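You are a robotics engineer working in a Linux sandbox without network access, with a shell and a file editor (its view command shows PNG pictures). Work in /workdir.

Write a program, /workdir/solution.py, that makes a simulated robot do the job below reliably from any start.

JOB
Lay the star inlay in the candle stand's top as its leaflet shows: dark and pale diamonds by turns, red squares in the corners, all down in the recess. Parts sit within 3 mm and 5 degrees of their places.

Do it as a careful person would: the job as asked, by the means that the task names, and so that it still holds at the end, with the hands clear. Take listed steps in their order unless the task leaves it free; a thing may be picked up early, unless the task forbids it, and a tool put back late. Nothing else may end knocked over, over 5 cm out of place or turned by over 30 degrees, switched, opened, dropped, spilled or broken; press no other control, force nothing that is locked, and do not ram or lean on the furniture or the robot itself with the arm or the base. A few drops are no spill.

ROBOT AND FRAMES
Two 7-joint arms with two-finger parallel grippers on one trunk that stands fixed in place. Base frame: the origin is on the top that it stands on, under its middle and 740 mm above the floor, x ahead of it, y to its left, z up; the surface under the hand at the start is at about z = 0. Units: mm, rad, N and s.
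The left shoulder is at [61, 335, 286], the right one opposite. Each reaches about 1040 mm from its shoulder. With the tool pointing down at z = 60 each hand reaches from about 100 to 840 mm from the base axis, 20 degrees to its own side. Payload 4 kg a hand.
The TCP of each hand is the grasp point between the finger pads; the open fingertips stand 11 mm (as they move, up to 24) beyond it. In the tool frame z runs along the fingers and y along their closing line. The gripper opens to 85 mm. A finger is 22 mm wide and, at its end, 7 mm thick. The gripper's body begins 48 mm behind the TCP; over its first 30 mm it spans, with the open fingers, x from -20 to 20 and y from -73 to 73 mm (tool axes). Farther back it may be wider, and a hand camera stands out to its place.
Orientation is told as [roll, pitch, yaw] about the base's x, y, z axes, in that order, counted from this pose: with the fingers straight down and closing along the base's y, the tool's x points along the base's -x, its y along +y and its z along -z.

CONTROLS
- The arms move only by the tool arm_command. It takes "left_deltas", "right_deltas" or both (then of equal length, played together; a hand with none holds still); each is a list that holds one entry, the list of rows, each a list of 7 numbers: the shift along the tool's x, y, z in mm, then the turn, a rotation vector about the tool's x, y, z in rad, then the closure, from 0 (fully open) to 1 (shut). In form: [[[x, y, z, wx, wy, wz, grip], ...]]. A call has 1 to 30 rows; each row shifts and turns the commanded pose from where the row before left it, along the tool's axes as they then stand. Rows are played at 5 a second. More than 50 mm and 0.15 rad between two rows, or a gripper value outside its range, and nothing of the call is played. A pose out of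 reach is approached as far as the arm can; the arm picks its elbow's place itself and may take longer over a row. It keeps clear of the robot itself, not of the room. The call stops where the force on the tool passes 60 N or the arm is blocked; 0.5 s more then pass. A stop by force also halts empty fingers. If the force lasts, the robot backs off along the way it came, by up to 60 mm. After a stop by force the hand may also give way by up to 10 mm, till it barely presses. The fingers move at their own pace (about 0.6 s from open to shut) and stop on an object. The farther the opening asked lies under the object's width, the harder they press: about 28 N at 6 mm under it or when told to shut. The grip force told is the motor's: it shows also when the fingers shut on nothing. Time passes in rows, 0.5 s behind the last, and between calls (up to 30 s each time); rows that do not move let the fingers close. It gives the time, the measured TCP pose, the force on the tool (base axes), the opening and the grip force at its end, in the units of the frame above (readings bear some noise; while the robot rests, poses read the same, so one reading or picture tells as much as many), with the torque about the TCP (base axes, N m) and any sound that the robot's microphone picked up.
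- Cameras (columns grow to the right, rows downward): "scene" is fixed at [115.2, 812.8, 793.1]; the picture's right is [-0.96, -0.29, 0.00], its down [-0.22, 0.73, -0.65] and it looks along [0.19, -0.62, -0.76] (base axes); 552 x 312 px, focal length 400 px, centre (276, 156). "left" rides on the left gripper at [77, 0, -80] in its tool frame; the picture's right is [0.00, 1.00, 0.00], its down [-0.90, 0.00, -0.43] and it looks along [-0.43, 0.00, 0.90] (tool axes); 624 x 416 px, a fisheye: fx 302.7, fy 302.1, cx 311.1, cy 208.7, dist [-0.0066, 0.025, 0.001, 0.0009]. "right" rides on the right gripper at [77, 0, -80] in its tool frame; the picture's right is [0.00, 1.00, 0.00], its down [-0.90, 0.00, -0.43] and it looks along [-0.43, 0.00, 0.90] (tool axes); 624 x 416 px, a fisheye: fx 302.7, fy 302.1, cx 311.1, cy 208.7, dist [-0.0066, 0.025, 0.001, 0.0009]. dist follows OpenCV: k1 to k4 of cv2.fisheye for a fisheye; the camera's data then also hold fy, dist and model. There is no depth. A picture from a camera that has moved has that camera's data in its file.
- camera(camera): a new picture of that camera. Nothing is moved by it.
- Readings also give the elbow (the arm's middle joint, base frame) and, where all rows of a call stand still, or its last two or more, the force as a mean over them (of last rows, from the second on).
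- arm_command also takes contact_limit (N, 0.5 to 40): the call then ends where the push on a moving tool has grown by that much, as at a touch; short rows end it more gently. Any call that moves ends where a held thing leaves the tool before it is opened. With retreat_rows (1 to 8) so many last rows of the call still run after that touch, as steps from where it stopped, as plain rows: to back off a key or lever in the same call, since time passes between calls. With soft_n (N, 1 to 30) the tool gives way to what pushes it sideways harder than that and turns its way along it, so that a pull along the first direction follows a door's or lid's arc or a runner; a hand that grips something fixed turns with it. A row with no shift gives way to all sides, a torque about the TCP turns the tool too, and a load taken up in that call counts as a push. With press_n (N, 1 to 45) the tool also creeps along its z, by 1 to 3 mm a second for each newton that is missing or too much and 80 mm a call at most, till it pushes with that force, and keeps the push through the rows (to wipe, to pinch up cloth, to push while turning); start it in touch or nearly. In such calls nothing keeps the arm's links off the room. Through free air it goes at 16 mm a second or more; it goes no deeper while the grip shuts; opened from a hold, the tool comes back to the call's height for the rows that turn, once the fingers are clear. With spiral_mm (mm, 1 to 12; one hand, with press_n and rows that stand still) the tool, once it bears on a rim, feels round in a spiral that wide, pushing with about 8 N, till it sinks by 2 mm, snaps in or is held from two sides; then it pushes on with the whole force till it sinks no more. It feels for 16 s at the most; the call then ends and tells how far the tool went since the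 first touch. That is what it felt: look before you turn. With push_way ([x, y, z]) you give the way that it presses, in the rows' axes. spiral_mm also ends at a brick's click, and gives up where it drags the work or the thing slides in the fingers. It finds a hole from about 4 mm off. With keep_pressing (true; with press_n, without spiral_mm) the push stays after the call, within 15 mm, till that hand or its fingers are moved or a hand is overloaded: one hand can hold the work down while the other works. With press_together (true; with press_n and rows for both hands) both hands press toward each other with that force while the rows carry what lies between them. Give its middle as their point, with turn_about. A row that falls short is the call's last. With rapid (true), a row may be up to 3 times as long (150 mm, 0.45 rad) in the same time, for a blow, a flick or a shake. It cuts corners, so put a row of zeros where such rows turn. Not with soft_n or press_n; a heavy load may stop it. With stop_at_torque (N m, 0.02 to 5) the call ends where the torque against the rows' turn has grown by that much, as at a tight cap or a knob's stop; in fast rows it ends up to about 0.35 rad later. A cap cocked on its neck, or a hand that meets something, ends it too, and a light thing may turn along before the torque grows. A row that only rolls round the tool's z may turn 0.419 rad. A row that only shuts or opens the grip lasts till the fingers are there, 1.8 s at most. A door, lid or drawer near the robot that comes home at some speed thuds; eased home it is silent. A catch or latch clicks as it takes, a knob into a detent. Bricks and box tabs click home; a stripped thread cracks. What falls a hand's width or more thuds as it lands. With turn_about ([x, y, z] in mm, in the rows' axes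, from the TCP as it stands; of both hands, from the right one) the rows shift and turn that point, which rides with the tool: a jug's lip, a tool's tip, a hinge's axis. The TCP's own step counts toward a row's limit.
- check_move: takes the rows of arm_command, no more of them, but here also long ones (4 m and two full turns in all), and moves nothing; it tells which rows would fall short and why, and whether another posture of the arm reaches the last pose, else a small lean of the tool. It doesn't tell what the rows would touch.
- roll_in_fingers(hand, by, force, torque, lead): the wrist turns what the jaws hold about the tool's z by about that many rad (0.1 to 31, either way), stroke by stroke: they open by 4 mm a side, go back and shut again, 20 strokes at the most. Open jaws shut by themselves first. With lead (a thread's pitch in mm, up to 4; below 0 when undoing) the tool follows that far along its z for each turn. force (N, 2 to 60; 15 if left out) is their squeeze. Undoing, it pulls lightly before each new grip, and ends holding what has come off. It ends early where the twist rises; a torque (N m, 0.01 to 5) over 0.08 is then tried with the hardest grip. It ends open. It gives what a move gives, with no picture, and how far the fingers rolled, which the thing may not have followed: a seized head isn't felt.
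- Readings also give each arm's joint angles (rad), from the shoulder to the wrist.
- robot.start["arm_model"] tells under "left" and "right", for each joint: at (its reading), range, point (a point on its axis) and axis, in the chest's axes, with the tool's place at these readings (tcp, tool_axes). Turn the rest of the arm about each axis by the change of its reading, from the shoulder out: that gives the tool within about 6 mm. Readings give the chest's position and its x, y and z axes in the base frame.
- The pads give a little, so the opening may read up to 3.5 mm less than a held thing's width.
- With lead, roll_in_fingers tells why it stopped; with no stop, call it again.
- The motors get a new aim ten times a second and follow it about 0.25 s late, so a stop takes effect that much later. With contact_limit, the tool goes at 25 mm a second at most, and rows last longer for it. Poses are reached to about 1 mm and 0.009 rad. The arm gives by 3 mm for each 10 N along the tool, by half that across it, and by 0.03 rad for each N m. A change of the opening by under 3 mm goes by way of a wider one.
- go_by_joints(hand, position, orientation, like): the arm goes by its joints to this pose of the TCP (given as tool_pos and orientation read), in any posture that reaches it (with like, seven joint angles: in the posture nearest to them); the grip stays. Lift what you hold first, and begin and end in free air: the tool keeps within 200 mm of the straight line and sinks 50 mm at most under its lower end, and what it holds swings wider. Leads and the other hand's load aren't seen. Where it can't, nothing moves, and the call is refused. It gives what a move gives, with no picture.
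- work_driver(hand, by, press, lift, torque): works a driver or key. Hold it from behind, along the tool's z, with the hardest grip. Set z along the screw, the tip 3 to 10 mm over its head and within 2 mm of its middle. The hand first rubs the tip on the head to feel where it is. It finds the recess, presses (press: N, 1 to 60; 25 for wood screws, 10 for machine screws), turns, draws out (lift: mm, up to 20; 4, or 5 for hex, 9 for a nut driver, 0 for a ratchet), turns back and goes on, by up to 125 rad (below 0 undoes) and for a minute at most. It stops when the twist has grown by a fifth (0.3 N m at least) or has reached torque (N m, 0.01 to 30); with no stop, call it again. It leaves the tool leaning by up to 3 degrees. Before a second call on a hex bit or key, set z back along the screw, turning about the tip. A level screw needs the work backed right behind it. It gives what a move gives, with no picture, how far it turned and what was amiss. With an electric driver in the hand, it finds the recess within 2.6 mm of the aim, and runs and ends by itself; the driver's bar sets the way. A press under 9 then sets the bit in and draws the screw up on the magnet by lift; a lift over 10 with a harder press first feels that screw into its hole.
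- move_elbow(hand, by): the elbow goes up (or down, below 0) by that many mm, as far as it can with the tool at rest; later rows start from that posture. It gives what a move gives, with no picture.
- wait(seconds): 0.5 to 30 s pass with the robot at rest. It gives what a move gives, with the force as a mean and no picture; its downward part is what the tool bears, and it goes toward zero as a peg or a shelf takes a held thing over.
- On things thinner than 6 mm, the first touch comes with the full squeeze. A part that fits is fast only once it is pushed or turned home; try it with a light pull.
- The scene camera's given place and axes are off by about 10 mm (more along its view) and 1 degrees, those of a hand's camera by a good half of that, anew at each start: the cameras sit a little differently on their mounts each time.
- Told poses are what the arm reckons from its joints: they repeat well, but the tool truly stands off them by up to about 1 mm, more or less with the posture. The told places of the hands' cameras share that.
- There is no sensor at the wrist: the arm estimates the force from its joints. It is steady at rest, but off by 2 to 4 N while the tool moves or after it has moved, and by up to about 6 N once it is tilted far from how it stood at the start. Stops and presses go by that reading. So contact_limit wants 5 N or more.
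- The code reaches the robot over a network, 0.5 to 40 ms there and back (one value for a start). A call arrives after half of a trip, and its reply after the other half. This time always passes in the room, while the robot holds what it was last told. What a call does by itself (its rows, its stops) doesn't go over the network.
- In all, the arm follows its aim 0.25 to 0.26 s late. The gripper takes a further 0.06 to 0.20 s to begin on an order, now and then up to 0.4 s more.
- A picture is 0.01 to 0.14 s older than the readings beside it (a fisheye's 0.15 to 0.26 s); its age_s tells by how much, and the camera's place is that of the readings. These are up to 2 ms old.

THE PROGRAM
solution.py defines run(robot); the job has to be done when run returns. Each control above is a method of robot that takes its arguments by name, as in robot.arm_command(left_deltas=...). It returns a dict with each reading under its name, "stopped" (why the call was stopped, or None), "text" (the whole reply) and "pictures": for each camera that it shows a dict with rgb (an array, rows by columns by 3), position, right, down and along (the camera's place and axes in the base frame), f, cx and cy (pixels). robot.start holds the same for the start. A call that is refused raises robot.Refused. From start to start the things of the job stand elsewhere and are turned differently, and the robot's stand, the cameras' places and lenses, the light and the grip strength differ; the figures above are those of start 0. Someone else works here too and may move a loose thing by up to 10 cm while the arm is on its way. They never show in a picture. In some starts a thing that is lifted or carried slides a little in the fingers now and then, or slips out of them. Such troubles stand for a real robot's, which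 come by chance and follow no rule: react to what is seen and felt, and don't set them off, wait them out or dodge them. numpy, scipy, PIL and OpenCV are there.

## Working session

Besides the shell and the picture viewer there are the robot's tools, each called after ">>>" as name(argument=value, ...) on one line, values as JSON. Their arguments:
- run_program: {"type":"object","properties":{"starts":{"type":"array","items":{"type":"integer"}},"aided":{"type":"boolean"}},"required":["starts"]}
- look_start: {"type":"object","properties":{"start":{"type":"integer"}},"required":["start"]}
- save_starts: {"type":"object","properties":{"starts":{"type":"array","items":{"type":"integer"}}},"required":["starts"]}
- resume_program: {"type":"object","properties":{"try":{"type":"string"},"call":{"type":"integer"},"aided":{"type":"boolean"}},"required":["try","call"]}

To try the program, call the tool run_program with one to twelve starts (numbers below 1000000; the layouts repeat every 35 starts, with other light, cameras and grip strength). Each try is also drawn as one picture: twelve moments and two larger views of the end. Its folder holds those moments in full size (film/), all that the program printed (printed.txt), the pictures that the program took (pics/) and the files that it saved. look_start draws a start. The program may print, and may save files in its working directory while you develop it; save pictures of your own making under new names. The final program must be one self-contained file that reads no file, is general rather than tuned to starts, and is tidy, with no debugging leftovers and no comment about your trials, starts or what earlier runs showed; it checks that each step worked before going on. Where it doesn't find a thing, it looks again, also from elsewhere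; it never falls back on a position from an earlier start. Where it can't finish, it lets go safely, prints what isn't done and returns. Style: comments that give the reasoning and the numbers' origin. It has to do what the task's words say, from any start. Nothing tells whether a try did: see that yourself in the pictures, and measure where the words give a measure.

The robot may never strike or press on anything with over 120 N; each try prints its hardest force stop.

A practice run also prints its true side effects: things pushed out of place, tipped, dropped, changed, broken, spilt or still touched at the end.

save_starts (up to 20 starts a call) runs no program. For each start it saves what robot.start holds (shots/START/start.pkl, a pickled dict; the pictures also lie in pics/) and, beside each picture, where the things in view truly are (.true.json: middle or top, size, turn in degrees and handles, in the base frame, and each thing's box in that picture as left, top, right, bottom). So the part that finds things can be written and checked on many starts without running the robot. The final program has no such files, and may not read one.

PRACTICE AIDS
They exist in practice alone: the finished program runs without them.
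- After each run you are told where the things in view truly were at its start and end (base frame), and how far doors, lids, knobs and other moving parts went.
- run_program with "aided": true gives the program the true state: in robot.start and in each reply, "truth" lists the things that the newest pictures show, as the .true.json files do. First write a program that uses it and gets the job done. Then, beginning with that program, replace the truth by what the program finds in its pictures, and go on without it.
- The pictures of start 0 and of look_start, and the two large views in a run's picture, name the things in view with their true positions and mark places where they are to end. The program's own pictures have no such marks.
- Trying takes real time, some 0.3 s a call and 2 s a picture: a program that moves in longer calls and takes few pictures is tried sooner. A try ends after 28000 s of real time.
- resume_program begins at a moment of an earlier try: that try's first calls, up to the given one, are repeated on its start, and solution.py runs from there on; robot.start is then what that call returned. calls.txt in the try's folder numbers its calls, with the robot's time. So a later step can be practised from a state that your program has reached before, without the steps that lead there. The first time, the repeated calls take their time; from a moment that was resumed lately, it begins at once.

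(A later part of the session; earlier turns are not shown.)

```bash
cd /workdir && cat dev/src/c_arm.py dev/src/d_hand.py dev/src/e_room.py
```

```text
# --------------------------------------------------------------------------------------
# The arms' shape. The robot keeps clear of itself but not of the room, and parts lie close
# to its feet, so postures and ways are chosen here. All of it works on stacks of postures.
# --------------------------------------------------------------------------------------

def about(axis, angles):
    """The rotations by these angles about one unit axis."""
    K = np.cross(np.eye(3), axis)
    angles = np.asarray(angles, float)[..., None, None]
    return np.eye(3) + np.sin(angles) * K + (1 - np.cos(angles)) * (K @ K)


def about_z_y(first, second):
    return about(UP, first) @ about((0, 1, 0), second)


def z_y_z_angles(R, small):
    """R as turns about z, y and z; of the two answers, the one whose angle number `small`
    stays within a quarter turn."""
    angles = np.stack([np.arctan2(R[:, 1, 2], R[:, 0, 2]), np.arccos(np.clip(R[:, 2, 2], -1, 1)),
                       np.arctan2(R[:, 2, 1], -R[:, 2, 0])], 1)
    other = wrap(angles * (1, -1, 1) + (np.pi, 0, np.pi))
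    return np.where(np.abs(angles[:, [small]]) > np.pi / 2, other, angles)


def hand_balls(opening):
    """Balls (x, y, z, radius; tool frame) round the fingers, knuckles, body and cameras."""
    balls = [(0, 0, -70, 36), (0, 0, -118, 41), (-34, 0, -95, 25), (48, 0, -92, 26),
             (78, 0, -92, 26), (0, 0, -165, 42), (0, 0, -210, 42), (0, 0, -255, 46)]
    for side in (-1, 1):
        balls += [(0, side * (opening / 2 + 5), fingertip(opening) - 13, 13),
                  (0, side * (opening / 2 + 10), -14, 17), (0, side * (opening / 5 + 36), -34, 18),
                  (0, side * 48, -62, 23), (50, side * 26, -147, 27)]
    return np.array(balls, float)


class Chain:
    """One arm's joints, from the robot's own model of it."""

    def __init__(self, model, chest):
        self.low, self.high = np.array(model["range"]).T
        self.points = carry(chest, model["point"])
        self.axes = unit(np.array(model["axis"]) @ chest[:3, :3].T)
        # The model is told in the start posture. Turned back to all joints at zero, the arm
        # stands straight up, and its axes lie along z and y by turns.
        back = self.frames(-np.array([model["at"]]))[0]
        self.points = np.array([carry(T, p) for T, p in zip(back, self.points)])
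        self.axes = np.array([T[:3, :3] @ a for T, a in zip(back, self.axes)])
        tool_axes = Rotation.from_matrix(np.array(model["tool_axes"]).T).as_matrix()
        self.tool = back[6] @ chest @ pose(model["tcp"], tool_axes)
        self.signs = np.sign(self.axes[:, 1] + self.axes[:, 2])
        self.shoulder = np.r_[self.points[0, :2], self.points[1, 2]]
        self.upper, self.fore, self.hand = np.diff(np.r_[self.points[[1, 3, 5], 2], self.tool[2, 3]])

    def frames(self, q):
        """For each posture and joint, how the link behind that joint has moved."""
        T, frames = np.eye(4), []
        for axis, point, angles in zip(self.axes, self.points, q.T):
            motion = np.tile(np.eye(4), (len(q), 1, 1))
            motion[:, :3, :3] = about(axis, angles)
            motion[:, :3, 3] = point - motion[:, :3, :3] @ point
            T = T @ motion
            frames.append(T)
        return np.stack(frames, 1)

    def tool_pose(self, q):
        return self.frames(np.atleast_2d(q))[:, 6] @ self.tool

    def layout(self, q):
        """The tool poses, the joints' points, and the Jacobians (turns count 300 mm a rad)."""
        frames = self.frames(q)
        tool = frames[:, 6] @ self.tool
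        axes = np.einsum("njab,jb->nja", frames[..., :3, :3], self.axes)
        points = np.einsum("njab,jb->nja", frames[..., :3, :3], self.points) + frames[..., :3, 3]
        J = np.concatenate([np.cross(axes, tool[:, None, :3, 3] - points), 300 * axes], 2)
        return tool, points, J.transpose(0, 2, 1)

    def solve(self, targets, swivels):
        """Postures for tool poses, with the elbow swivelled out of its highest place by these
        angles, and what each costs: infinite out of reach, high near stops and singularities."""
        reach = targets[:, :3, 3] - self.hand * targets[:, :3, 2] - self.shoulder
        span = length(reach)
        bend = np.arccos(np.clip((span ** 2 - self.upper ** 2 - self.fore ** 2)
                                 / (2 * self.upper * self.fore), -1, 0.99))
        lean = np.arctan2(self.fore * np.sin(bend), self.upper + self.fore * np.cos(bend))
        upper = (about_z_y(np.arctan2(reach[:, 1], reach[:, 0]), np.arccos(reach[:, 2] / span))
                 @ about_z_y(swivels, -lean))
        fore = upper @ about((0, 1, 0), bend)
        wrist = fore.transpose(0, 2, 1) @ targets[:, :3, :3] @ self.tool[:3, :3].T
        q = np.c_[z_y_z_angles(upper, 2), bend, z_y_z_angles(wrist, 0)] * self.signs
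        # That ideal arm lacks the links' few mm of offset; Newton steps take them up.
        for _ in range(4):
            tool, _, J = self.layout(q)
            twist = np.cross(tool[:, :3, :3], targets[:, :3, :3], axis=1).sum(2) / 2
            miss = np.c_[targets[:, :3, 3] - tool[:, :3, 3], 300 * twist]
            stiffness = J @ J.transpose(0, 2, 1)
            q += (J.transpose(0, 2, 1)
                  @ np.linalg.solve(stiffness + 50 * np.eye(6), miss[..., None]))[..., 0]
        q = wrap(q)
        spare = np.minimum(q - self.low, self.high - q)
        weakest = np.sqrt(np.abs(np.linalg.eigvalsh(stiffness)[:, 0]))      # mm a rad
        cost = (swivels ** 2 + 0.2 * q[:, 4] ** 2 + (np.maximum(0, 1 - weakest / 110) * 2.5) ** 2
                + ((np.maximum(0, 1 - spare / (0.3, 0.3, 0.3, 0.15, 0.3, 0.3, 0.45)) * 2) ** 2).sum(1))
        return q, np.where((length(miss) < 1.5) & (spare.min(1) > 0.03), cost, np.inf)

    def balls(self, q, opening):
        """The middles and radii of balls round the hand and, after them, the links."""
        tool, points, _ = self.layout(q)
        hand = hand_balls(opening)
        middles = [np.einsum("nab,kb->nka", tool[:, :3, :3], hand[:, :3]) + tool[:, None, :3, 3]]
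        for near, far, shares in ((5, 3, np.linspace(0, 1, 6)), (3, 1, np.linspace(0.15, 0.6, 4))):
            middles.append(points[:, [near]] + shares[:, None] * (points[:, [far]] - points[:, [near]]))
        return np.concatenate(middles, 1), np.r_[hand[:, 3], np.full(10, 54.0)]


# --------------------------------------------------------------------------------------
# Moving one hand
# --------------------------------------------------------------------------------------

class Trouble(Exception):
    """A step did not work out; the job looks again and goes on from what it then sees."""


FULL_OPENING = 85.0
TOUCH = 6.0                 # N; the force reading wanders by up to 4 N while the tool moves
HOP = np.array([0.5, 0.4, 0.5, 0.5, 0.9, 0.6, 1.7])     # rad; go_by_joints takes these straight


class Hand:
    """One arm with its gripper and camera. Rows count from the commanded pose, the aim."""

    def __init__(self, robot, side):
        self.robot, self.side, self.reading = robot, side, robot.start
        chest = pose(robot.start["chest position"], np.array(robot.start["chest axes"]).T)
        self.chain = Chain(robot.start["arm_model"][side], chest)
        picture = robot.start["pictures"][side]
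        self.lens = Lens(picture, inverse(self.pose) @ told_camera_pose(picture))
        self.aim, self.closure = self.pose, 1 - min(self.opening / FULL_OPENING, 1)
        self.calibrated = self.settled = False

    @property
    def pose(self):
        axes = Rotation.from_euler("xyz", self.reading[self.side + "_orientation"]).as_matrix()
        return pose(self.reading[self.side + "_tool_pos"], axes @ TOOL_DOWN)

    @property
    def joints(self):
        return np.array(self.reading[self.side + "_joint angles"])

    @property
    def opening(self):
        return self.reading[self.side + "_width"]

    def play(self, steps, **options):
        """Plays rows; True if they all ran. After a stop the aim is where the tool stands."""
        rows = [[*map(float, step), float(self.closure)] for step in steps]
        for first in range(0, len(rows), 30):
            self.reading = self.robot.arm_command(
                **{self.side + "_deltas": [rows[first:first + 30]]}, **options)
            self.settled = not np.any(steps[-2:])
            if self.reading["stopped"]:
                self.aim, self.settled = self.pose, False
                return False
        return True

    def glide(self, *targets, pace=20.0, feel=False, rest=False):
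        """Goes in straight lines through the targets, pace mm a row; with feel, only till
        it touches something. With rest it then stands still long enough for a picture."""
        steps = []
        for target in targets:
            whole = step_between(self.aim, target)
            count = int(np.ceil(max(length(whole[:3]) / pace, length(whole[3:]) / 0.1, 0.5)))
            for row in range(count):
                steps.append(np.r_[turn(-whole[3:] * row / count) @ whole[:3], whole[3:]] / count)
            self.aim = target
        steps += [np.zeros(6)] * (3 * rest)
        return self.play(steps, **({"contact_limit": TOUCH} if feel else {}))

    def open_to(self, opening):
        self.closure = np.clip(1 - opening / FULL_OPENING, 0, 1)
        self.play([np.zeros(6)])
        # Now and then the gripper begins late, so the fingers get time till they stand still.
        for _ in range(4):
            before = self.opening
            if abs(before - opening) < 1.5:
                break
            self.play([np.zeros(6)] * 2)
            if abs(self.opening - before) < 0.5:
                break

    def follow(self, postures):
        """Goes by the joints through these postures, in hops short enough to be straight."""
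        start = self.joints
        for goal in postures:
            count = int(np.ceil(max((np.abs(goal - start) / HOP).max(), 0.5)))
            for q in np.linspace(start, goal, count + 1)[1:]:
                self.hop(q)
            start = goal

    def hop(self, q):
        target = self.chain.tool_pose(q)[0]
        angles = Rotation.from_matrix(target[:3, :3] @ TOOL_DOWN).as_euler("xyz")
        try:
            self.reading = self.robot.go_by_joints(hand=self.side, position=target[:3, 3].tolist(),
                                                   orientation=angles.tolist(), like=q.tolist())
        except self.robot.Refused as refusal:
            raise Trouble(f"the {self.side} arm refused a move: {refusal}")
        self.aim, self.settled = target, False
        if self.reading["stopped"]:
            self.aim = self.pose
            raise Trouble(f"the {self.side} arm was stopped: {self.reading['stopped']}")

    def look(self):
        """A picture from this hand. It lags the readings, so the hand has to be at rest."""
        if not self.settled:
            self.play([np.zeros(6)] * 2)
        picture = self.robot.camera(camera=self.side)["pictures"][self.side]
        return View(picture, self.lens, self.opening)


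# --------------------------------------------------------------------------------------
# Keeping clear of the room
# --------------------------------------------------------------------------------------

TALLEST = 330.0             # the leaflets stand 265 high, the furniture beside the bench 320
OVER_WORK = 50.0            # clears a part that lies on laid ones (45), yet a fall is short


def rod(start, end, radius):
    """Balls that fill a rod."""
    middles = np.linspace(start, end, int(length(np.subtract(end, start)) / (0.6 * radius)) + 2)
    return np.c_[middles, np.full(len(middles), radius)]


def gaps(middles, radii, balls):
    """The least gap between each stack of balls and a set of standing ones."""
    squares = ((middles ** 2).sum(-1)[..., None] - 2 * middles @ balls[:, :3].T
               + (balls[:, :3] ** 2).sum(1))
    return ((np.sqrt(np.abs(squares)) - balls[:, 3]).min(-1) - radii).min(-1)


class Room:
    """A floor plan with the height up to which something may stand in each cell. A line of
    sight that ends on the bare bench or on the work passes through free air, and all the
    rest counts as taken; so the leaflet and the furniture need not be recognised."""

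    CELL = 5.0
    CORNER = np.array([-300.0, -1100.0])
    LEVELS = (0.0, 20.0, 45.0, 80.0, 130.0, 200.0)

    def __init__(self, hands):
        self.hands = hands
        self.xy = self.CORNER + self.CELL * np.moveaxis(np.mgrid[:250, :450], 0, -1)
        # The robot's middle post, with its foot and its plate.
        self.post = np.vstack([rod((0, 0, 0), (0, 0, 70), 57), rod((-85, 0, 92), (62, 0, 92), 42),
                               rod((0, 0, 110), (-90, 0, 400), 28)])
        self.forget()

    def forget(self):
        self.height = np.full(self.xy.shape[:2], TALLEST)
        self.layers = None

    def at_level(self, z):
        return np.dstack([self.xy, np.full(self.xy.shape[:2], z)])

    def carve(self, view, top, parts):
        """Takes in a picture. Gives the cells that lie in its frame, seen steeply enough to
        tell a part, and those that it shows to be bare or work."""
        bare = likeness(view.tone, "bench") > 0.5
        if top is not None:
            round_top = view.covered([(block(260, 260, 1), raised(top, -RIM_HEIGHT))])
            bare |= (likeness(view.tone, "pad") > 0.5) & round_top
            bare |= view.covered([(TOP, top)] + parts)
        hand = view.covered(view.hand)
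        # Closing bridges the blurred rims of parts and the bench's scratches; opening then
        # drops chance specks of the bench's colour on other things.
        bare = cv2.morphologyEx(np.uint8(bare & ~hand), cv2.MORPH_CLOSE, np.ones((7, 7)))
        bare = np.float32(cv2.morphologyEx(bare, cv2.MORPH_OPEN, np.ones((7, 7))))
        eye = view.camera[:3, 3]
        away = length(self.xy - eye[:2])
        for level in self.LEVELS[::-1]:
            pixels = view.project(self.at_level(level))
            framed = view.in_frame(pixels) & (away < 1.8 * (eye[2] - level))
            free = framed & (view.sample(bare, pixels) > 0.9)
            self.height[free & (self.height > level)] = level
        self.layers = None
        return framed & (view.sample(np.float32(hand), pixels) == 0) & (away < 0.9 * eye[2]), free

    def clearance(self, points):
        """How far points lie from all that may stand on the bench; below zero inside it."""
        if self.layers is None:
            self.layers = []
            for level, upto in zip(self.LEVELS, self.LEVELS[1:] + (TALLEST,)):
                taken = cv2.morphologyEx(np.uint8(self.height > level), cv2.MORPH_OPEN, np.ones((3, 3)))
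                outside, inside = (cv2.distanceTransform(m, cv2.DIST_L2, 5) for m in (1 - taken, taken))
                self.layers.append((upto, self.CELL * np.clip(outside - inside, -100, 100)))
        cells = np.round((points[..., :2] - self.CORNER) / self.CELL).astype(int)
        i, j = np.moveaxis(np.clip(cells, 0, np.array(self.height.shape) - 1), -1, 0)
        least = np.inf
        for upto, distances in self.layers:
            beside, above = distances[i, j], points[..., 2] - upto
            least = np.minimum(least, np.hypot(np.maximum(beside, 0), np.maximum(above, 0))
                               + np.minimum(np.maximum(beside, above), 0))
        return least

    def risk(self, hand, q, opening):
        """What postures cost for their nearness to things. The robot's own parts are known,
        so touching them is ruled out. Unseen room may well be empty; it is only dear."""
        middles, radii = hand.chain.balls(q, opening)
        own = len(hand_balls(opening))
        standing = [self.post]
        for each in self.hands:
            shoulder = each.chain.shoulder
            column = np.vstack([rod(shoulder * (1, 1, 0), shoulder, 47), np.r_[shoulder, 62]])
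            if each is hand:
                gap = gaps(middles[:, :own], radii[:own], column)
                continue
            theirs, their_radii = each.chain.balls(each.joints[None], FULL_OPENING)
            standing += [column, np.c_[theirs[0], their_radii]]
        gap = np.minimum(gap, gaps(middles, radii, np.vstack(standing)))
        upper_arm = length(middles[:, :own, None] - middles[:, None, -3:]) - radii[-1]
        gap = np.minimum(gap, (upper_arm.min(2) - radii[:own]).min(1))
        # The robot's columns and post are in the plan too, but less exactly.
        free = self.clearance(middles) - radii
        for foot in [np.zeros(2)] + [each.chain.shoulder[:2] for each in self.hands]:
            free[length(middles[..., :2] - foot) < 85 + radii] = np.inf
        return (np.where(gap < 4, np.inf, (np.maximum(0, 30 - gap) / 18) ** 2)
                + (np.maximum(0, 12 - free.min(1)) / 14) ** 2)

    def postures(self, hand, targets, opening):
        """For each tool pose its best posture, with that one's cost and swivel."""
        swivels = np.radians([0, 12, -12, 25, -25, 40, -40, 60, -60])
        q, cost = hand.chain.solve(np.repeat(targets, len(swivels), 0), np.tile(swivels, len(targets)))
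        fine = np.isfinite(cost)
        if fine.any():
            cost[fine] += self.risk(hand, q[fine], opening)
        choice = cost.reshape(len(targets), -1).argmin(1)
        best = choice + len(swivels) * np.arange(len(targets))
        return q[best], cost[best], swivels[choice]

    def legs(self, hand, starts, goals, opening, lowest):
        """The worst risk on each straight joint move, and its cost all told."""
        shares = np.linspace(0, 1, 20)[:, None]
        q = (starts[:, None] + shares * (goals - starts)[:, None]).reshape(-1, 7)
        tool = hand.chain.tool_pose(q)
        tips = (tool[:, :3, 3] + 24 * tool[:, :3, 2]).reshape(-1, len(shares), 3)
        risk = np.minimum(self.risk(hand, q, opening), 1000).reshape(-1, len(shares))
        risk += (np.maximum(0, lowest - tips[..., 2]) / 3) ** 2
        travel = length(np.diff(tips, axis=1)).sum(1)
        return risk.max(1), (risk.max(1) + risk.mean(1) * travel / 150 + travel / 300
                             + np.abs(goals - starts).max(1) / 3)

    def way(self, hand, start, goal, opening, lowest, depth=2):
        """The postures to go through to the goal, with the fingertips above lowest: straight,
        or by the cheapest of a grid of detours."""
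        ends = np.array([start, goal])
        worst, cost = self.legs(hand, ends[:1], ends[1:], opening, lowest)
        unavoidable = self.legs(hand, ends, ends, opening, lowest)[0].max()
        if worst[0] < unavoidable + 0.5:
            return [goal]
        if depth:
            along = hand.chain.tool_pose(start + np.array([[0.05], [0.5], [0.95]]) * (goal - start))
            offsets = itertools.product((0, -100, 100), (0, -100, 100), (0, 25, 110, 300))
            vias = np.concatenate([pose(offset) @ along for offset in offsets])
            q, own, _ = self.postures(hand, vias, opening)
            q, own = q[np.isfinite(own)], own[np.isfinite(own)]
            if len(q):
                total = 0.2 * own + sum(self.legs(hand, *np.broadcast_arrays(*pair), opening, lowest)[1]
                                        for pair in ((start, q), (q, goal)))
                if total.min() < cost[0]:
                    via = q[total.argmin()]
                    return (self.way(hand, start, via, opening, lowest, depth - 1)
                            + self.way(hand, via, goal, opening, lowest, depth - 1))
        if worst[0] > unavoidable + 12:
            raise Trouble(f"the {hand.side} arm has no free way")
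        return [goal]

    def travel(self, hand, goal, hanging=0.0):
        """Takes the hand to a posture, with a load that hangs so far beyond its fingertips."""
        hand.follow(self.way(hand, hand.joints, goal, hand.opening, OVER_WORK + hanging))
```

```bash
cd /workdir && cat dev/src/f_grips.py dev/src/g_work.py
```

```text
# --------------------------------------------------------------------------------------
# Gripping a part by two opposite sides
# --------------------------------------------------------------------------------------

APPROACH_PLAY = 11.0        # the fingers come down this much wider than the part
RELEASE_PLAY = 6.0          # and let go by this much; a change under 3 would swing wider
# A laid part stands 8 over the rim, which the fingertips must clear. A pale diamond has
# neighbours on both pairs of sides, so it falls the last bit: as far as it is gripped deep.
LAYING_DEPTH = {"red": 7.0, "dark": 7.0, "pale": 5.5}
MOVING_DEPTH = 9.5


def finger_points(opening):
    """Points (tool frame) on the ends of both fingers: 22 x 7 pads, then their holders."""
    tip, half = fingertip(opening), opening / 2
    points = [(x, half + y, tip - z) for x in np.linspace(-11, 11, 9) for y in (0, 7) for z in (0, 5)]
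    points += [(x, half + y, tip - z) for x in (-11, 11) for y in (0, 3.5, 7) for z in (0, 10, 15, 21)]
    points += [(x, half + 15, tip - z) for x in (-12, 0, 12) for z in (12, 22)]
    return np.vstack([points, np.array(points) * (1, -1, 1)])


def in_poses(poses, points):
    """The points as carried by each of a stack of poses."""
    return np.einsum("nab,kb->nka", poses[:, :3, :3], points) + poses[:, None, :3, 3]


def gap_to_work(points, top, bodies):
    """How far points are from the bench, the top and these parts, at the least."""
    local = carry(inverse(top), points)
    rim = np.maximum(np.maximum(TOP.outside(local), inside_recess(local)), local[..., 2])
    floor = np.maximum(TOP.outside(local), local[..., 2] + RECESS_DEPTH)
    gap = np.minimum(np.minimum(rim, floor), points[..., 2])
    middle = points.reshape(-1, 3).mean(0)
    reach = length(points - middle).max() + 60
    for shape, T in bodies:
        if length(T[:3, 3] - middle) < reach:
            local = carry(inverse(T), points)
            gap = np.minimum(gap, np.maximum(shape.outside(local), local[..., 2]))
    return gap


def pad_area(kind, grips):
    """How many square mm of the pads face each other across the part, for tool poses in its frame."""
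    x, z = np.mgrid[-10.5:11, 0.5:20].reshape(2, -1)
    held = True
    for side in (-1, 1):
        pad = np.c_[x, np.full(len(x), side * (WIDTH[kind] / 2 - 0.5)), fingertip(WIDTH[kind]) - z]
        points = in_poses(grips, pad)
        held &= (SHAPE[kind].outside(points) < 0) & (np.abs(points[..., 2] + THICKNESS / 2) < THICKNESS / 2)
    return held.sum(1)


def hand_gap(tools, openings, top, bodies):
    """The hand's least gap to the work at these tool poses, over these openings."""
    fingers = np.vstack([finger_points(opening) for opening in openings])
    balls = hand_balls(max(openings))
    balls = balls[balls[:, 2] < -50]
    return np.minimum(gap_to_work(in_poses(tools, fingers), top, bodies).min(1),
                      (gap_to_work(in_poses(tools, balls[:, :3]), top, bodies) - balls[:, 3]).min(1) - 4)


def leaning_grip(closing, width, depth, tilt, shift):
    """The tool's pose in a part's frame. The tool may lean about its closing line, which
    keeps the pads flat on the sides and brings places near the arm's foot into reach, and
    it may sit off the middle. depth is that of the fingertips' lower corners."""
    y = np.r_[closing, 0]
    upright = np.c_[np.cross(y, -UP), y, -UP]
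    axes = upright @ turn((0, tilt, 0))
    tip = shift * upright[:, 0] - (depth - 11 * abs(np.sin(tilt))) * UP
    return pose(tip - fingertip(width) * axes[:, 2], axes)


def lean_cost(tilt):
    """A lean that lowers the camera gives it a flatter view, so it costs more."""
    return (5 if tilt < 0 else 2.5) * abs(tilt)


class Grips:
    """Ways to grip one kind of part: tool poses in its frame, and their costs."""

    def __init__(self, poses, costs, width, opening):
        self.poses, self.costs = np.array(poses), np.array(costs)
        self.width, self.opening = width, opening


def side_grips(kind, depth, tilts, shifts):
    ways = list(itertools.product(SHAPE[kind].normals, np.radians(tilts), shifts))
    poses = np.array([leaning_grip(n, WIDTH[kind], depth, tilt, shift) for n, tilt, shift in ways])
    area = pad_area(kind, poses)
    costs = [lean_cost(tilt) + (shift / 14) ** 2 for _, tilt, shift in ways] + 3 * np.maximum(0, 1 - area / 70)
    return Grips(poses[area >= 25], costs[area >= 25], WIDTH[kind], WIDTH[kind] + APPROACH_PLAY)


def laying_grips(kind):
    """Grips to lay a part with. The shifts keep a dark diamond's inner finger off the square."""
    return side_grips(kind, LAYING_DEPTH[kind], (0, -10, 10, -18, 18, -26, 26, 34),
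                      (0, 4, -4, 7.5, -7.5, 11, -11))


def moving_grips(kind):
    """Grips that only have to move a part out of an awkward place: deeper, leaning more, also
    askew (the part turns as the fingers shut) and, for a diamond, from tip to tip."""
    tilts = (0, -15, 15, -28, 28, -38, 40, 52)
    straight = side_grips(kind, MOVING_DEPTH, tilts, (0, 6, -6))
    skews = (-0.2, 0.2, -0.39, 0.39)
    kinds = [straight, Grips(np.concatenate([flat_pose(0, 0, 0, skew) @ straight.poses for skew in skews]),
                             np.concatenate([straight.costs + 1 + 3 * abs(skew) for skew in skews]),
                             straight.width, straight.opening + 12)]
    if SHAPE[kind] is DIAMOND:
        ways = list(itertools.product(((1, 0), (-1, 0)), np.radians(tilts)))
        kinds.append(Grips([leaning_grip(n, 2 * TIP, MOVING_DEPTH, tilt, 7 * np.sin(tilt)) for n, tilt in ways],
                           [3 + lean_cost(tilt) for _, tilt in ways], 2 * TIP, FULL_OPENING))
    return kinds


def backed_off(tools, by):
    """Tool poses raised by so much, along the tool's own line."""
    tools = np.array(tools)
    tools[..., :3, 3] += by * tools[..., :3, 2] / tools[..., 2:3, 2]
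    return tools


# --------------------------------------------------------------------------------------
# What is known of the top and the parts
# --------------------------------------------------------------------------------------

def slot_poses(angle, radius, yaw):
    return [flat_pose(0, 0, 0, angle + k * np.pi / 2) @ flat_pose(radius, 0, LAID, yaw) for k in range(4)]


# The leaflet's steps in their order, as places in the top's frame. Seen from above, the dark
# diamonds point 22.5 degrees counter-clockwise from the top's axes, the pale ones 67.5.
SLOTS = ([("red", T) for T in slot_poses(np.pi / 4, GRID * (1 + np.sqrt(0.5)), np.pi / 4)]
         + [("dark", T) for T in slot_poses(EIGHTH, GRID * np.cos(EIGHTH), 0)]
         + [("pale", T) for T in slot_poses(3 * EIGHTH, GRID * np.cos(EIGHTH), 0)])

# The job allows 3 mm and 5 degrees; what is left is for the error in seeing.
IN_PLACE = 2.4
IN_LINE = np.radians(3.5)


def alike(T, kind):
    """The poses in which a part looks the same as at T."""
    return [T @ flat_pose(0, 0, 0, yaw) for yaw in np.arange(0, 6.2, SHAPE[kind].period)]


def nearest_alike(T, kind, to):
    return max(alike(T, kind), key=lambda each: each[:3, 0] @ to[:3, 0])


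def sits_in(slot, T):
    """Whether a part at T (the top's frame) lies in this slot, down on the recess's floor."""
    kind, place = SLOTS[slot]
    miss = step_between(place, nearest_alike(T, kind, place))
    return (length(miss[:2]) < IN_PLACE and abs(miss[5]) < IN_LINE
            and np.abs(carry(T, SHAPE[kind].vertices()[:4])[:, 2] - LAID).max() < 2.5)


class Part:
    """A loose part. doubt is that of its place; misses counts the tries that it has cost."""

    def __init__(self, kind, T, doubt):
        self.kind, self.T, self.doubt, self.misses = kind, T, doubt, 0


class Work:
    """The top's pose, the loose parts (base frame) and the laid ones (the top's frame)."""

    def __init__(self):
        self.top, self.loose, self.laid = None, [], {}

    def bodies(self, but=None):
        return ([(SHAPE[part.kind], part.T) for part in self.loose if part is not but]
                + [(SHAPE[SLOTS[slot][0]], self.top @ T) for slot, T in self.laid.items() if slot != but])

    def missing(self, kinds=SHAPE):
        known = [part.kind for part in self.loose] + [SLOTS[slot][0] for slot in self.laid]
        return [kind for kind in kinds if known.count(kind) < 4]

    def on_top(self, T, margin=0.0):
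        return TOP.outside(carry(inverse(self.top), T[:3, 3])) < margin

    def find_top(self, view, others=()):
        """Looks for the top anywhere in the picture. True if it is found."""
        score, T = spot_top(view)
        if score < 0.12:
            return False
        # The star looks the same after a quarter turn, but the laid parts keep their numbers.
        if self.top is not None:
            T = nearest_alike(T, "red", self.top)
        before, self.top = self.top, T
        for _ in range(2):
            fit = fit_top(view, self.top, (20, 20, 8, 0.02, 0.02, 0.1), self.bodies() + list(others),
                          [flat_spans(12, 0.12), flat_spans(3, 0.03)])
            self.top = fit.T
        if not fit.good(0.5, 4.0) or fit.count < 30:
            self.top = before
            return False
        return True

    def track_top(self, view, others=()):
        """Measures the top anew near where it was. True if it is seen there."""
        for searches in ([flat_spans(2, 0.01)], [flat_spans(12, 0.1), flat_spans(3, 0.02)]):
            level = flat_pose(*self.top[:2, 3], RIM_HEIGHT, yaw_of(self.top))
            fit = fit_top(view, level, (5, 5, 1.0, 0.003, 0.003, 0.05), self.bodies() + list(others), searches)
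            if fit.good(0.6) and fit.count >= 24:
                self.top = fit.T
                return True
        return False

    def track_laid(self, view, others=()):
        """Measures the laid parts anew, as each newcomer may nudge its neighbours."""
        for slot, T in self.laid.items():
            fit = fit_part(view, SLOTS[slot][0], self.top @ T, (0.4, 0.4, 0.02, 1e-3, 1e-3, 0.012),
                           self.bodies(but=slot) + list(others), sunk=True)
            if fit.good(0.6):
                self.laid[slot] = inverse(self.top) @ fit.T

    def measure(self, view, kind, guess, but=None, reach=5.0):
        """Fits a loose part near a guess: flat on the bench, else in any way it may have fallen."""
        others = self.bodies(but) + [(TOP, raised(self.top, -RECESS_DEPTH))]
        searches = [flat_spans(reach, 0.15), flat_spans(2, 0.04)]
        flat = lambda z: flat_pose(*guess[:2, 3], z, yaw_of(guess))
        if not self.on_top(guess):
            fit = fit_part(view, kind, flat(THICKNESS), (8, 8, 1.5, 0.004, 0.004, 0.2), others, searches)
            if fit.good(0.7, 3.0) or not self.on_top(guess, 45):
                return fit
        eye, fits = view.camera[:3, 3], []
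        for z in RIM_HEIGHT + np.array([-4, LAID, THICKNESS, LAID + THICKNESS]):
            T = flat(z)
            T[:3, 3] = eye + (guess[:3, 3] - eye) * (eye[2] - z) / (eye[2] - guess[2, 3])
            for lean in (0.01, 0.2):
                fits.append(fit_part(view, kind, T, (8, 8, 3, lean, lean, 0.2), (), searches, sunk=True))
        return max(fits, key=lambda fit: fit.count * fit.support)

    def notice(self, view):
        """Brings the list of loose parts up to date with a picture."""
        for part in list(self.loose):
            # A part is gone from where its own colour would have to show, but doesn't.
            middle = carry(part.T, np.vstack([np.zeros(3), 0.35 * SHAPE[part.kind].vertices()[:4]]))
            near = length(part.T[:2, 3] - view.camera[:2, 3]) < view.camera[2, 3]
            if near and view.sees(middle).all():
                tone = view.sample(view.tone, view.project(middle)[:, None])[:, 0]
                bare = sum(likeness(tone, ground) for ground in ("bench", "pad", "rim"))
                if likeness(tone, part.kind).max() < 0.3 and bare.min() > 0.5:
                    self.loose.remove(part)
        for kind, guess in spot_parts(view, self.top, SHAPE):
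            if any(SLOTS[slot][0] == kind and length((self.top @ T - guess)[:2, 3]) < 9
                   for slot, T in self.laid.items()):
                continue
            same = [part for part in self.loose if part.kind == kind and length((part.T - guess)[:2, 3]) < 24]
            fit = self.measure(view, kind, guess, same[0] if same else None)
            doubt = fit.spread[:2].max()
            if not fit.good(0.6, 3.0):
                continue
            if not same:
                self.loose.append(Part(kind, fit.T, doubt))
            elif doubt < same[0].doubt or length((fit.T - same[0].T)[:2, 3]) > 8:
                same[0].T, same[0].doubt = nearest_alike(fit.T, kind, same[0].T), doubt

    def seat(self, slot):
        """Where in its slot a part is to go (the top's frame). The cells leave 0.6 mm between
        parts, less than the arm can be sure of. So squares go right into their corners and
        dark diamonds a little outward, which about doubles the play round the pale ones;
        those go into the middle of the gap that is seen between their neighbours."""
        kind, place = SLOTS[slot]
        outward, wanted = {"red": (0.8, 0.2), "dark": (1.3, 0.35), "pale": (0.0, 1.6)}[kind]
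        place = pose(outward * unit(place[:3, 3] * (1, 1, 0))) @ place
        outline = SHAPE[kind].outline(2, 0.15)[0]

        def misses(step):
            points = carry(place @ flat_pose(*step[:2], 0, step[2] / 30), outline)
            # A pale diamond falls past the wall unguided, so it keeps a bit farther from that.
            gap = inside_recess(points) - 0.25 * (kind == "pale")
            for other, T in self.laid.items():
                gap = np.minimum(gap, SHAPE[SLOTS[other][0]].outside(carry(inverse(T), points)))
            return np.r_[np.maximum(0, wanted - gap), 0.2 * step]

        step = optimize.least_squares(misses, np.zeros(3)).x
        return place @ flat_pose(*step[:2], 0, step[2] / 30)
```

```bash
cd /workdir && sed -n 1,290p dev/src/h_job.py
```

```text
# --------------------------------------------------------------------------------------
# The job
# --------------------------------------------------------------------------------------

HIGH = TALLEST + 60         # a TCP height that clears everything, seen or not
HOVER = 55.0                # from a grip on the bench up to where the load clears the work
PLUMB = 0.44                # the lean of the tool at which its camera looks straight down
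DETOUR = 6.0                # what it costs to put a part down elsewhere and grip it anew


def tool_axes(yaw, tilt=0.0):
    return turn(yaw * UP) @ TOOL_DOWN @ turn((0, tilt, 0))


def bearing(hand, point):
    return np.arctan2(*(point[:2] - hand.chain.shoulder[:2])[::-1])


class Plan:
    """Which part to grip how, with the posture over it; slot is None if it is only moved."""

    def __init__(self, cost, part, grips, number, posture, slot=None):
        self.cost, self.part, self.grips, self.posture, self.slot = cost, part, grips, posture, slot
        self.grip = grips.poses[number]


class Job:
    def __init__(self, robot):
        self.robot = robot
        self.hands = [Hand(robot, side) for side in ("left", "right")]
        self.room, self.work = Room(self.hands), Work()
        self.hand = self.hands[0]
        self.laying = {kind: laying_grips(kind) for kind in SHAPE}
        self.moving = {kind: moving_grips(kind) for kind in SHAPE}
        self.held = None                    # the part in the fingers; its T is in the tool's frame
        self.searched = np.zeros(self.room.height.shape, bool)
        self.chance = np.random.default_rng(0)

    # ---- Looking round ----

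    def rough_top(self):
        """Roughly where the top is, from the first pictures; straight ahead if they don't show it."""
        pictures = self.robot.start["pictures"]
        views = [View(pictures[hand.side], hand.lens, hand.opening) for hand in self.hands]
        views.append(View(pictures["scene"], Lens(pictures["scene"], np.eye(4))))
        score, T = max((spot_top(view) for view in views), key=lambda spotted: spotted[0])
        return T[:3, 3] if score > 0.12 else np.array([320.0, 0, RIM_HEIGHT])

    def choose_hand(self, place):
        """One hand reaches all that lies round the top: the nearer. The other makes room."""
        for hand in self.hands:
            hand.glide(raised(hand.aim, max(HIGH - hand.aim[2, 3], 0)), pace=40)
        self.hand, idle = sorted(self.hands, key=lambda hand: length(hand.chain.shoulder - place))
        outward = np.radians(50) * np.sign(idle.chain.shoulder[1])
        aside = idle.chain.shoulder * (1, 1, 0) + turn(outward * UP) @ (260, 0, HIGH + 20)
        yaws = np.arange(0, 6.2, np.pi / 6)
        self.reach_any(idle, np.array([pose(aside, tool_axes(yaw)) for yaw in yaws]))

    def reach_any(self, hand, targets, costs=0.0, limit=8.0):
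        """Goes to the handiest of these tool poses. False if none is safe."""
        q, cost, _ = self.room.postures(hand, targets, hand.opening)
        total = np.where(cost < limit, cost + costs + np.abs(q - hand.joints).max(1) / 3, np.inf)
        for best in np.argsort(total)[:3]:
            if np.isfinite(total[best]):
                try:
                    self.room.travel(hand, q[best], THICKNESS * (self.held is not None))
                    return True
                except Trouble:
                    continue
        return False

    def look_at(self, point, distances, yaws, tilts):
        """A picture with the point in its middle, from as early a choice of distance, yaw and
        tilt as is handy; None if there is no safe pose for it."""
        mount, targets, costs = self.hand.lens.mount, [], []
        for (i, distance), yaw, (k, tilt) in itertools.product(enumerate(distances), yaws, enumerate(tilts)):
            axes = tool_axes(yaw, tilt)
            targets.append(pose(point - axes @ (mount[:3, 3] + distance * mount[:3, 2]), axes))
            costs.append(0.7 * i + 0.5 * k)
        if self.reach_any(self.hand, np.array(targets), np.array(costs), limit=2.5):
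            return self.hand.look()
        return None

    def roam(self, middle, spread, count):
        """Gives pictures from above, each of the place most worth a look: near the middle, and
        not yet seen bare. What was in view but hidden is looked at again, from elsewhere."""
        worth = np.exp(-(length(self.room.xy - middle[:2]) / spread) ** 2 / 2)
        worth *= self.room.xy[..., 0] > -100            # the bench ends behind the robot's feet
        worth[self.searched] *= 0.05
        for _ in range(count):
            blurred = cv2.GaussianBlur(worth, (0, 0), 90 / Room.CELL)
            point = np.r_[self.room.xy[np.unravel_index(blurred.argmax(), blurred.shape)], 0]
            yaws = self.chance.uniform(0, 1) + np.arange(0, 6.2, np.pi / 4)
            view = self.look_at(point, (330, 420, 520), yaws, (PLUMB, 0.0, -0.3))
            if view is None:
                worth[length(self.room.xy - point[:2]) < 130] *= 0.1
                continue
            yield view
            framed, bare = self.room.carve(view, self.work.top, self.work.bodies())
            worth[framed] *= np.where(bare, 0.05, 0.2)[framed]

    def find_top(self, near):
        """Looks from above till the top is seen; gives the pictures taken."""
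        views = []
        for view in self.roam(near, 250, 10):
            views.append(view)
            if self.work.find_top(view):
                return views
        raise Trouble("the candle stand's top is not to be found")

    def calibrate_camera(self):
        """The camera sits some 5 mm off its told place, far more than the job allows. The top's
        edges, seen with the hand turned five ways, put that right. Gives the pictures taken."""
        hand, work = self.hand, self.work
        views, tops = [], []
        ahead = bearing(hand, work.top[:3, 3]) + np.pi
        turns = np.radians([-120, -60, 0, 60, 120]) * (1 if wrap(yaw_of(hand.aim) - np.pi - ahead) < 0 else -1)
        for number, yaw in enumerate(ahead + turns):
            distances = (165, 210, 270, 350, 460)[number % 2:]
            view = self.look_at(work.top[:3, 3], distances, yaw + np.array([0, 0.25, -0.25]),
                                (0.0, PLUMB)[::-1 if number % 2 else 1])
            if view is None:
                continue
            if not work.find_top(view):
                raise Trouble("the top is no longer where it was")
            views.append(view)
            tops.append(work.top)
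            self.room.carve(view, work.top, [])
        if len(views) < 3:
            raise Trouble("there is too little room to look at the top")
        top, disagreement = calibrate(hand.lens, views, tops)
        if disagreement > 1.5:
            hand.lens.correct(np.zeros(10))
            raise Trouble("the pictures of the top disagree")
        work.top, hand.calibrated = top, True
        return views

    def survey(self):
        """Finds the top, calibrates the camera on it and finds the parts round it."""
        work = self.work
        views = self.find_top(self.rough_top() if work.top is None else work.top[:3, 3])
        views += self.calibrate_camera()
        self.room.forget()
        for view in views:
            work.notice(view)
            self.searched |= np.logical_and(*self.room.carve(view, work.top, work.bodies()))
        self.seek(SHAPE, work.top[:3, 3], 300, 8)

    def seek(self, kinds, middle, spread, count):
        """Looks round till all parts of these kinds are accounted for."""
        if self.work.missing(kinds):
            for view in self.roam(middle, spread, count):
                self.work.notice(view)
                if not self.work.missing(kinds):
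                    self.room.carve(view, self.work.top, self.work.bodies())
                    break

    def inspect(self):
        """Looks at the top from straight above, and takes any part that isn't seen to sit in
        its slot off the list of laid ones, and any loose one that does onto it."""
        work = self.work
        for _ in range(2):
            view = self.look_at(work.top[:3, 3], (190, 250, 330, 460), np.arange(0, 6.2, np.pi / 6), (PLUMB, 0.0))
            if view is not None and work.track_top(view):
                break
            self.find_top(work.top[:3, 3])
        else:
            raise Trouble("the top can't be measured")
        for slot in list(work.laid):
            self.check_slot(view, slot, work.laid[slot])
        work.notice(view)
        for part, slot in itertools.product(list(work.loose), range(len(SLOTS))):
            T = inverse(work.top) @ part.T
            if part.kind == SLOTS[slot][0] and slot not in work.laid and sits_in(slot, T):
                work.loose.remove(part)
                self.check_slot(view, slot, T)

    def check_slot(self, view, slot, expected):
        """Books the part that is expected in a slot as laid, if the picture shows it so."""
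        work, kind = self.work, SLOTS[slot][0]
        work.laid.pop(slot, None)
        others, back = work.bodies(), inverse(work.top)
        flat = work.top @ flat_pose(*expected[:2, 3], LAID, yaw_of(expected))
        down = fit_part(view, kind, flat, (1, 1, 0.02, 1e-3, 1e-3, 0.03), others, [flat_spans(1.5, 0.04)], True)
        free = fit_part(view, kind, down.T, (2, 2, 2, 0.06, 0.06, 0.03), others, sunk=True)
        if down.good(0.5) and sits_in(slot, back @ down.T) and sits_in(slot, back @ free.T):
            work.laid[slot] = back @ down.T
        return slot in work.laid

    # ---- Choosing ----

    def pick_costs(self, part, grips):
        """For each grip, the posture over the part and what gripping it so costs."""
        work, tools = self.work, part.T @ grips.poses
        gap = np.minimum(hand_gap(tools, (grips.width, grips.opening), work.top, work.bodies(but=part)),
                         hand_gap(tools, (grips.opening,), work.top, [(SHAPE[part.kind], part.T)]) + 2)
        q, cost = np.zeros((len(tools), 7)), np.full(len(tools), np.inf)
        clear = gap > 0.8
        if clear.any():
            q[clear], cost[clear] = self.descent_costs(tools[clear], HOVER, grips.opening)
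        # A part that has been missed gets a chance of another grip.
        shuffle = part.misses * self.chance.uniform(0, 2, len(tools))
        return q, cost + grips.costs + np.maximum(0, 3 - gap) / 2 + shuffle

    def descent_costs(self, tools, height, opening):
        """The postures at this height over the tool poses, and the costs of going down from there."""
        low, cost, swivels = self.room.postures(self.hand, tools, opening)
        q, above = self.hand.chain.solve(backed_off(tools, height), swivels)
        fine = np.isfinite(cost + above) & (np.abs(q - low).max(1) < 0.8)
        if fine.any():
            above[fine] += self.room.risk(self.hand, q[fine], opening)
        return q, np.where(fine, np.maximum(cost, above), np.inf)

    def place_costs(self, slot, grips):
        """For each grip, the best of the part's like poses in a slot (the top's frame), the
        posture over that, and its cost."""
        work, kind = self.work, SLOTS[slot][0]
        seats = np.array(alike(work.seat(slot), kind))
        tools = (work.top @ seats[:, None] @ grips).reshape(-1, 4, 4)
        lifted = raised(tools, LAYING_DEPTH[kind] + 1.3 if kind == "pale" else 1.0)
        gap = hand_gap(lifted, (WIDTH[kind], WIDTH[kind] + RELEASE_PLAY), work.top, work.bodies())
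        q, cost = np.zeros((len(tools), 7)), np.full(len(tools), np.inf)
        clear = gap > 0.5
        if clear.any():
            q[clear], cost[clear] = self.descent_costs(tools[clear], 40, WIDTH[kind] + RELEASE_PLAY)
        return seats, q.reshape(len(seats), -1, 7), (cost + np.maximum(0, 2 - gap)).reshape(len(seats), -1)

    def plan_laying(self, parts, slots):
        plans = []
        grips = self.laying[parts[0].kind]
        places = [(slot, *self.place_costs(slot, grips.poses)[1:]) for slot in slots]
        for part in parts:
            q, cost = self.pick_costs(part, grips)
            cost = cost + np.abs(q - self.hand.joints).max(1) / 3
            for slot, place_q, place_cost in places:
                total = (cost + place_cost + np.abs(place_q - q).max(2) / 3).min(0)
                plans.append(Plan(total.min(), part, grips, total.argmin(), q[total.argmin()], slot))
        return plans

    def plan_moving(self, parts):
        plans = []
        for part in parts:
            for grips in self.moving[part.kind]:
                q, cost = self.pick_costs(part, grips)
                cost = cost + np.abs(q - self.hand.joints).max(1) / 3
                plans.append(Plan(cost.min() + DETOUR, part, grips, cost.argmin(), q[cost.argmin()]))
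        return plans

    def plan(self, kind, only=None):
        """The cheapest next move toward laying the parts of a kind. Whatever lies loose on the
        top comes first, as it is in the way."""
        work = self.work
        parts = ([only] if only else [part for part in work.loose if work.on_top(part.T)]
                 or [part for part in work.loose if part.kind == kind])
        if not parts:
            raise Trouble(f"no {NAME[kind]} is to be seen")
        slots = [slot for slot in range(len(SLOTS)) if SLOTS[slot][0] == kind and slot not in work.laid]
        fitting = [part for part in parts if part.kind == kind]
        plans = self.plan_laying(fitting, slots) if fitting else []
        if not plans or min(plan.cost for plan in plans) > DETOUR + 2:
            plans += self.plan_moving(parts)
        best = min(plans, key=lambda plan: plan.cost + 2 * plan.part.misses)
        if best.cost > 60:
            raise Trouble(f"the hand can't get at the {NAME[best.part.kind]}")
        return best

    # ---- Handling ----

    def pick(self, kind):
        """Grips and lifts a part; gives the plan that it followed."""
        hand, work = self.hand, self.work
        plan = self.plan(kind)
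        part = plan.part
        for _ in range(4):
            hand.open_to(plan.grips.opening)
            self.room.travel(hand, plan.posture)
            # The part may have been moved meanwhile, and from this close it is seen far better.
            view, before = hand.look(), part.T
            fit = work.measure(view, part.kind, part.T, but=part)
            if fit.good(0.6):
                part.T, part.doubt = nearest_alike(fit.T, part.kind, before), 0.0
            work.notice(view)
            self.room.carve(view, work.top, work.bodies())
            if part.doubt > 0 and part.T is before:
                if part in work.loose:
                    work.loose.remove(part)
                raise Trouble(f"a {NAME[part.kind]} is no longer where it was")
            tool = part.T @ plan.grip
```

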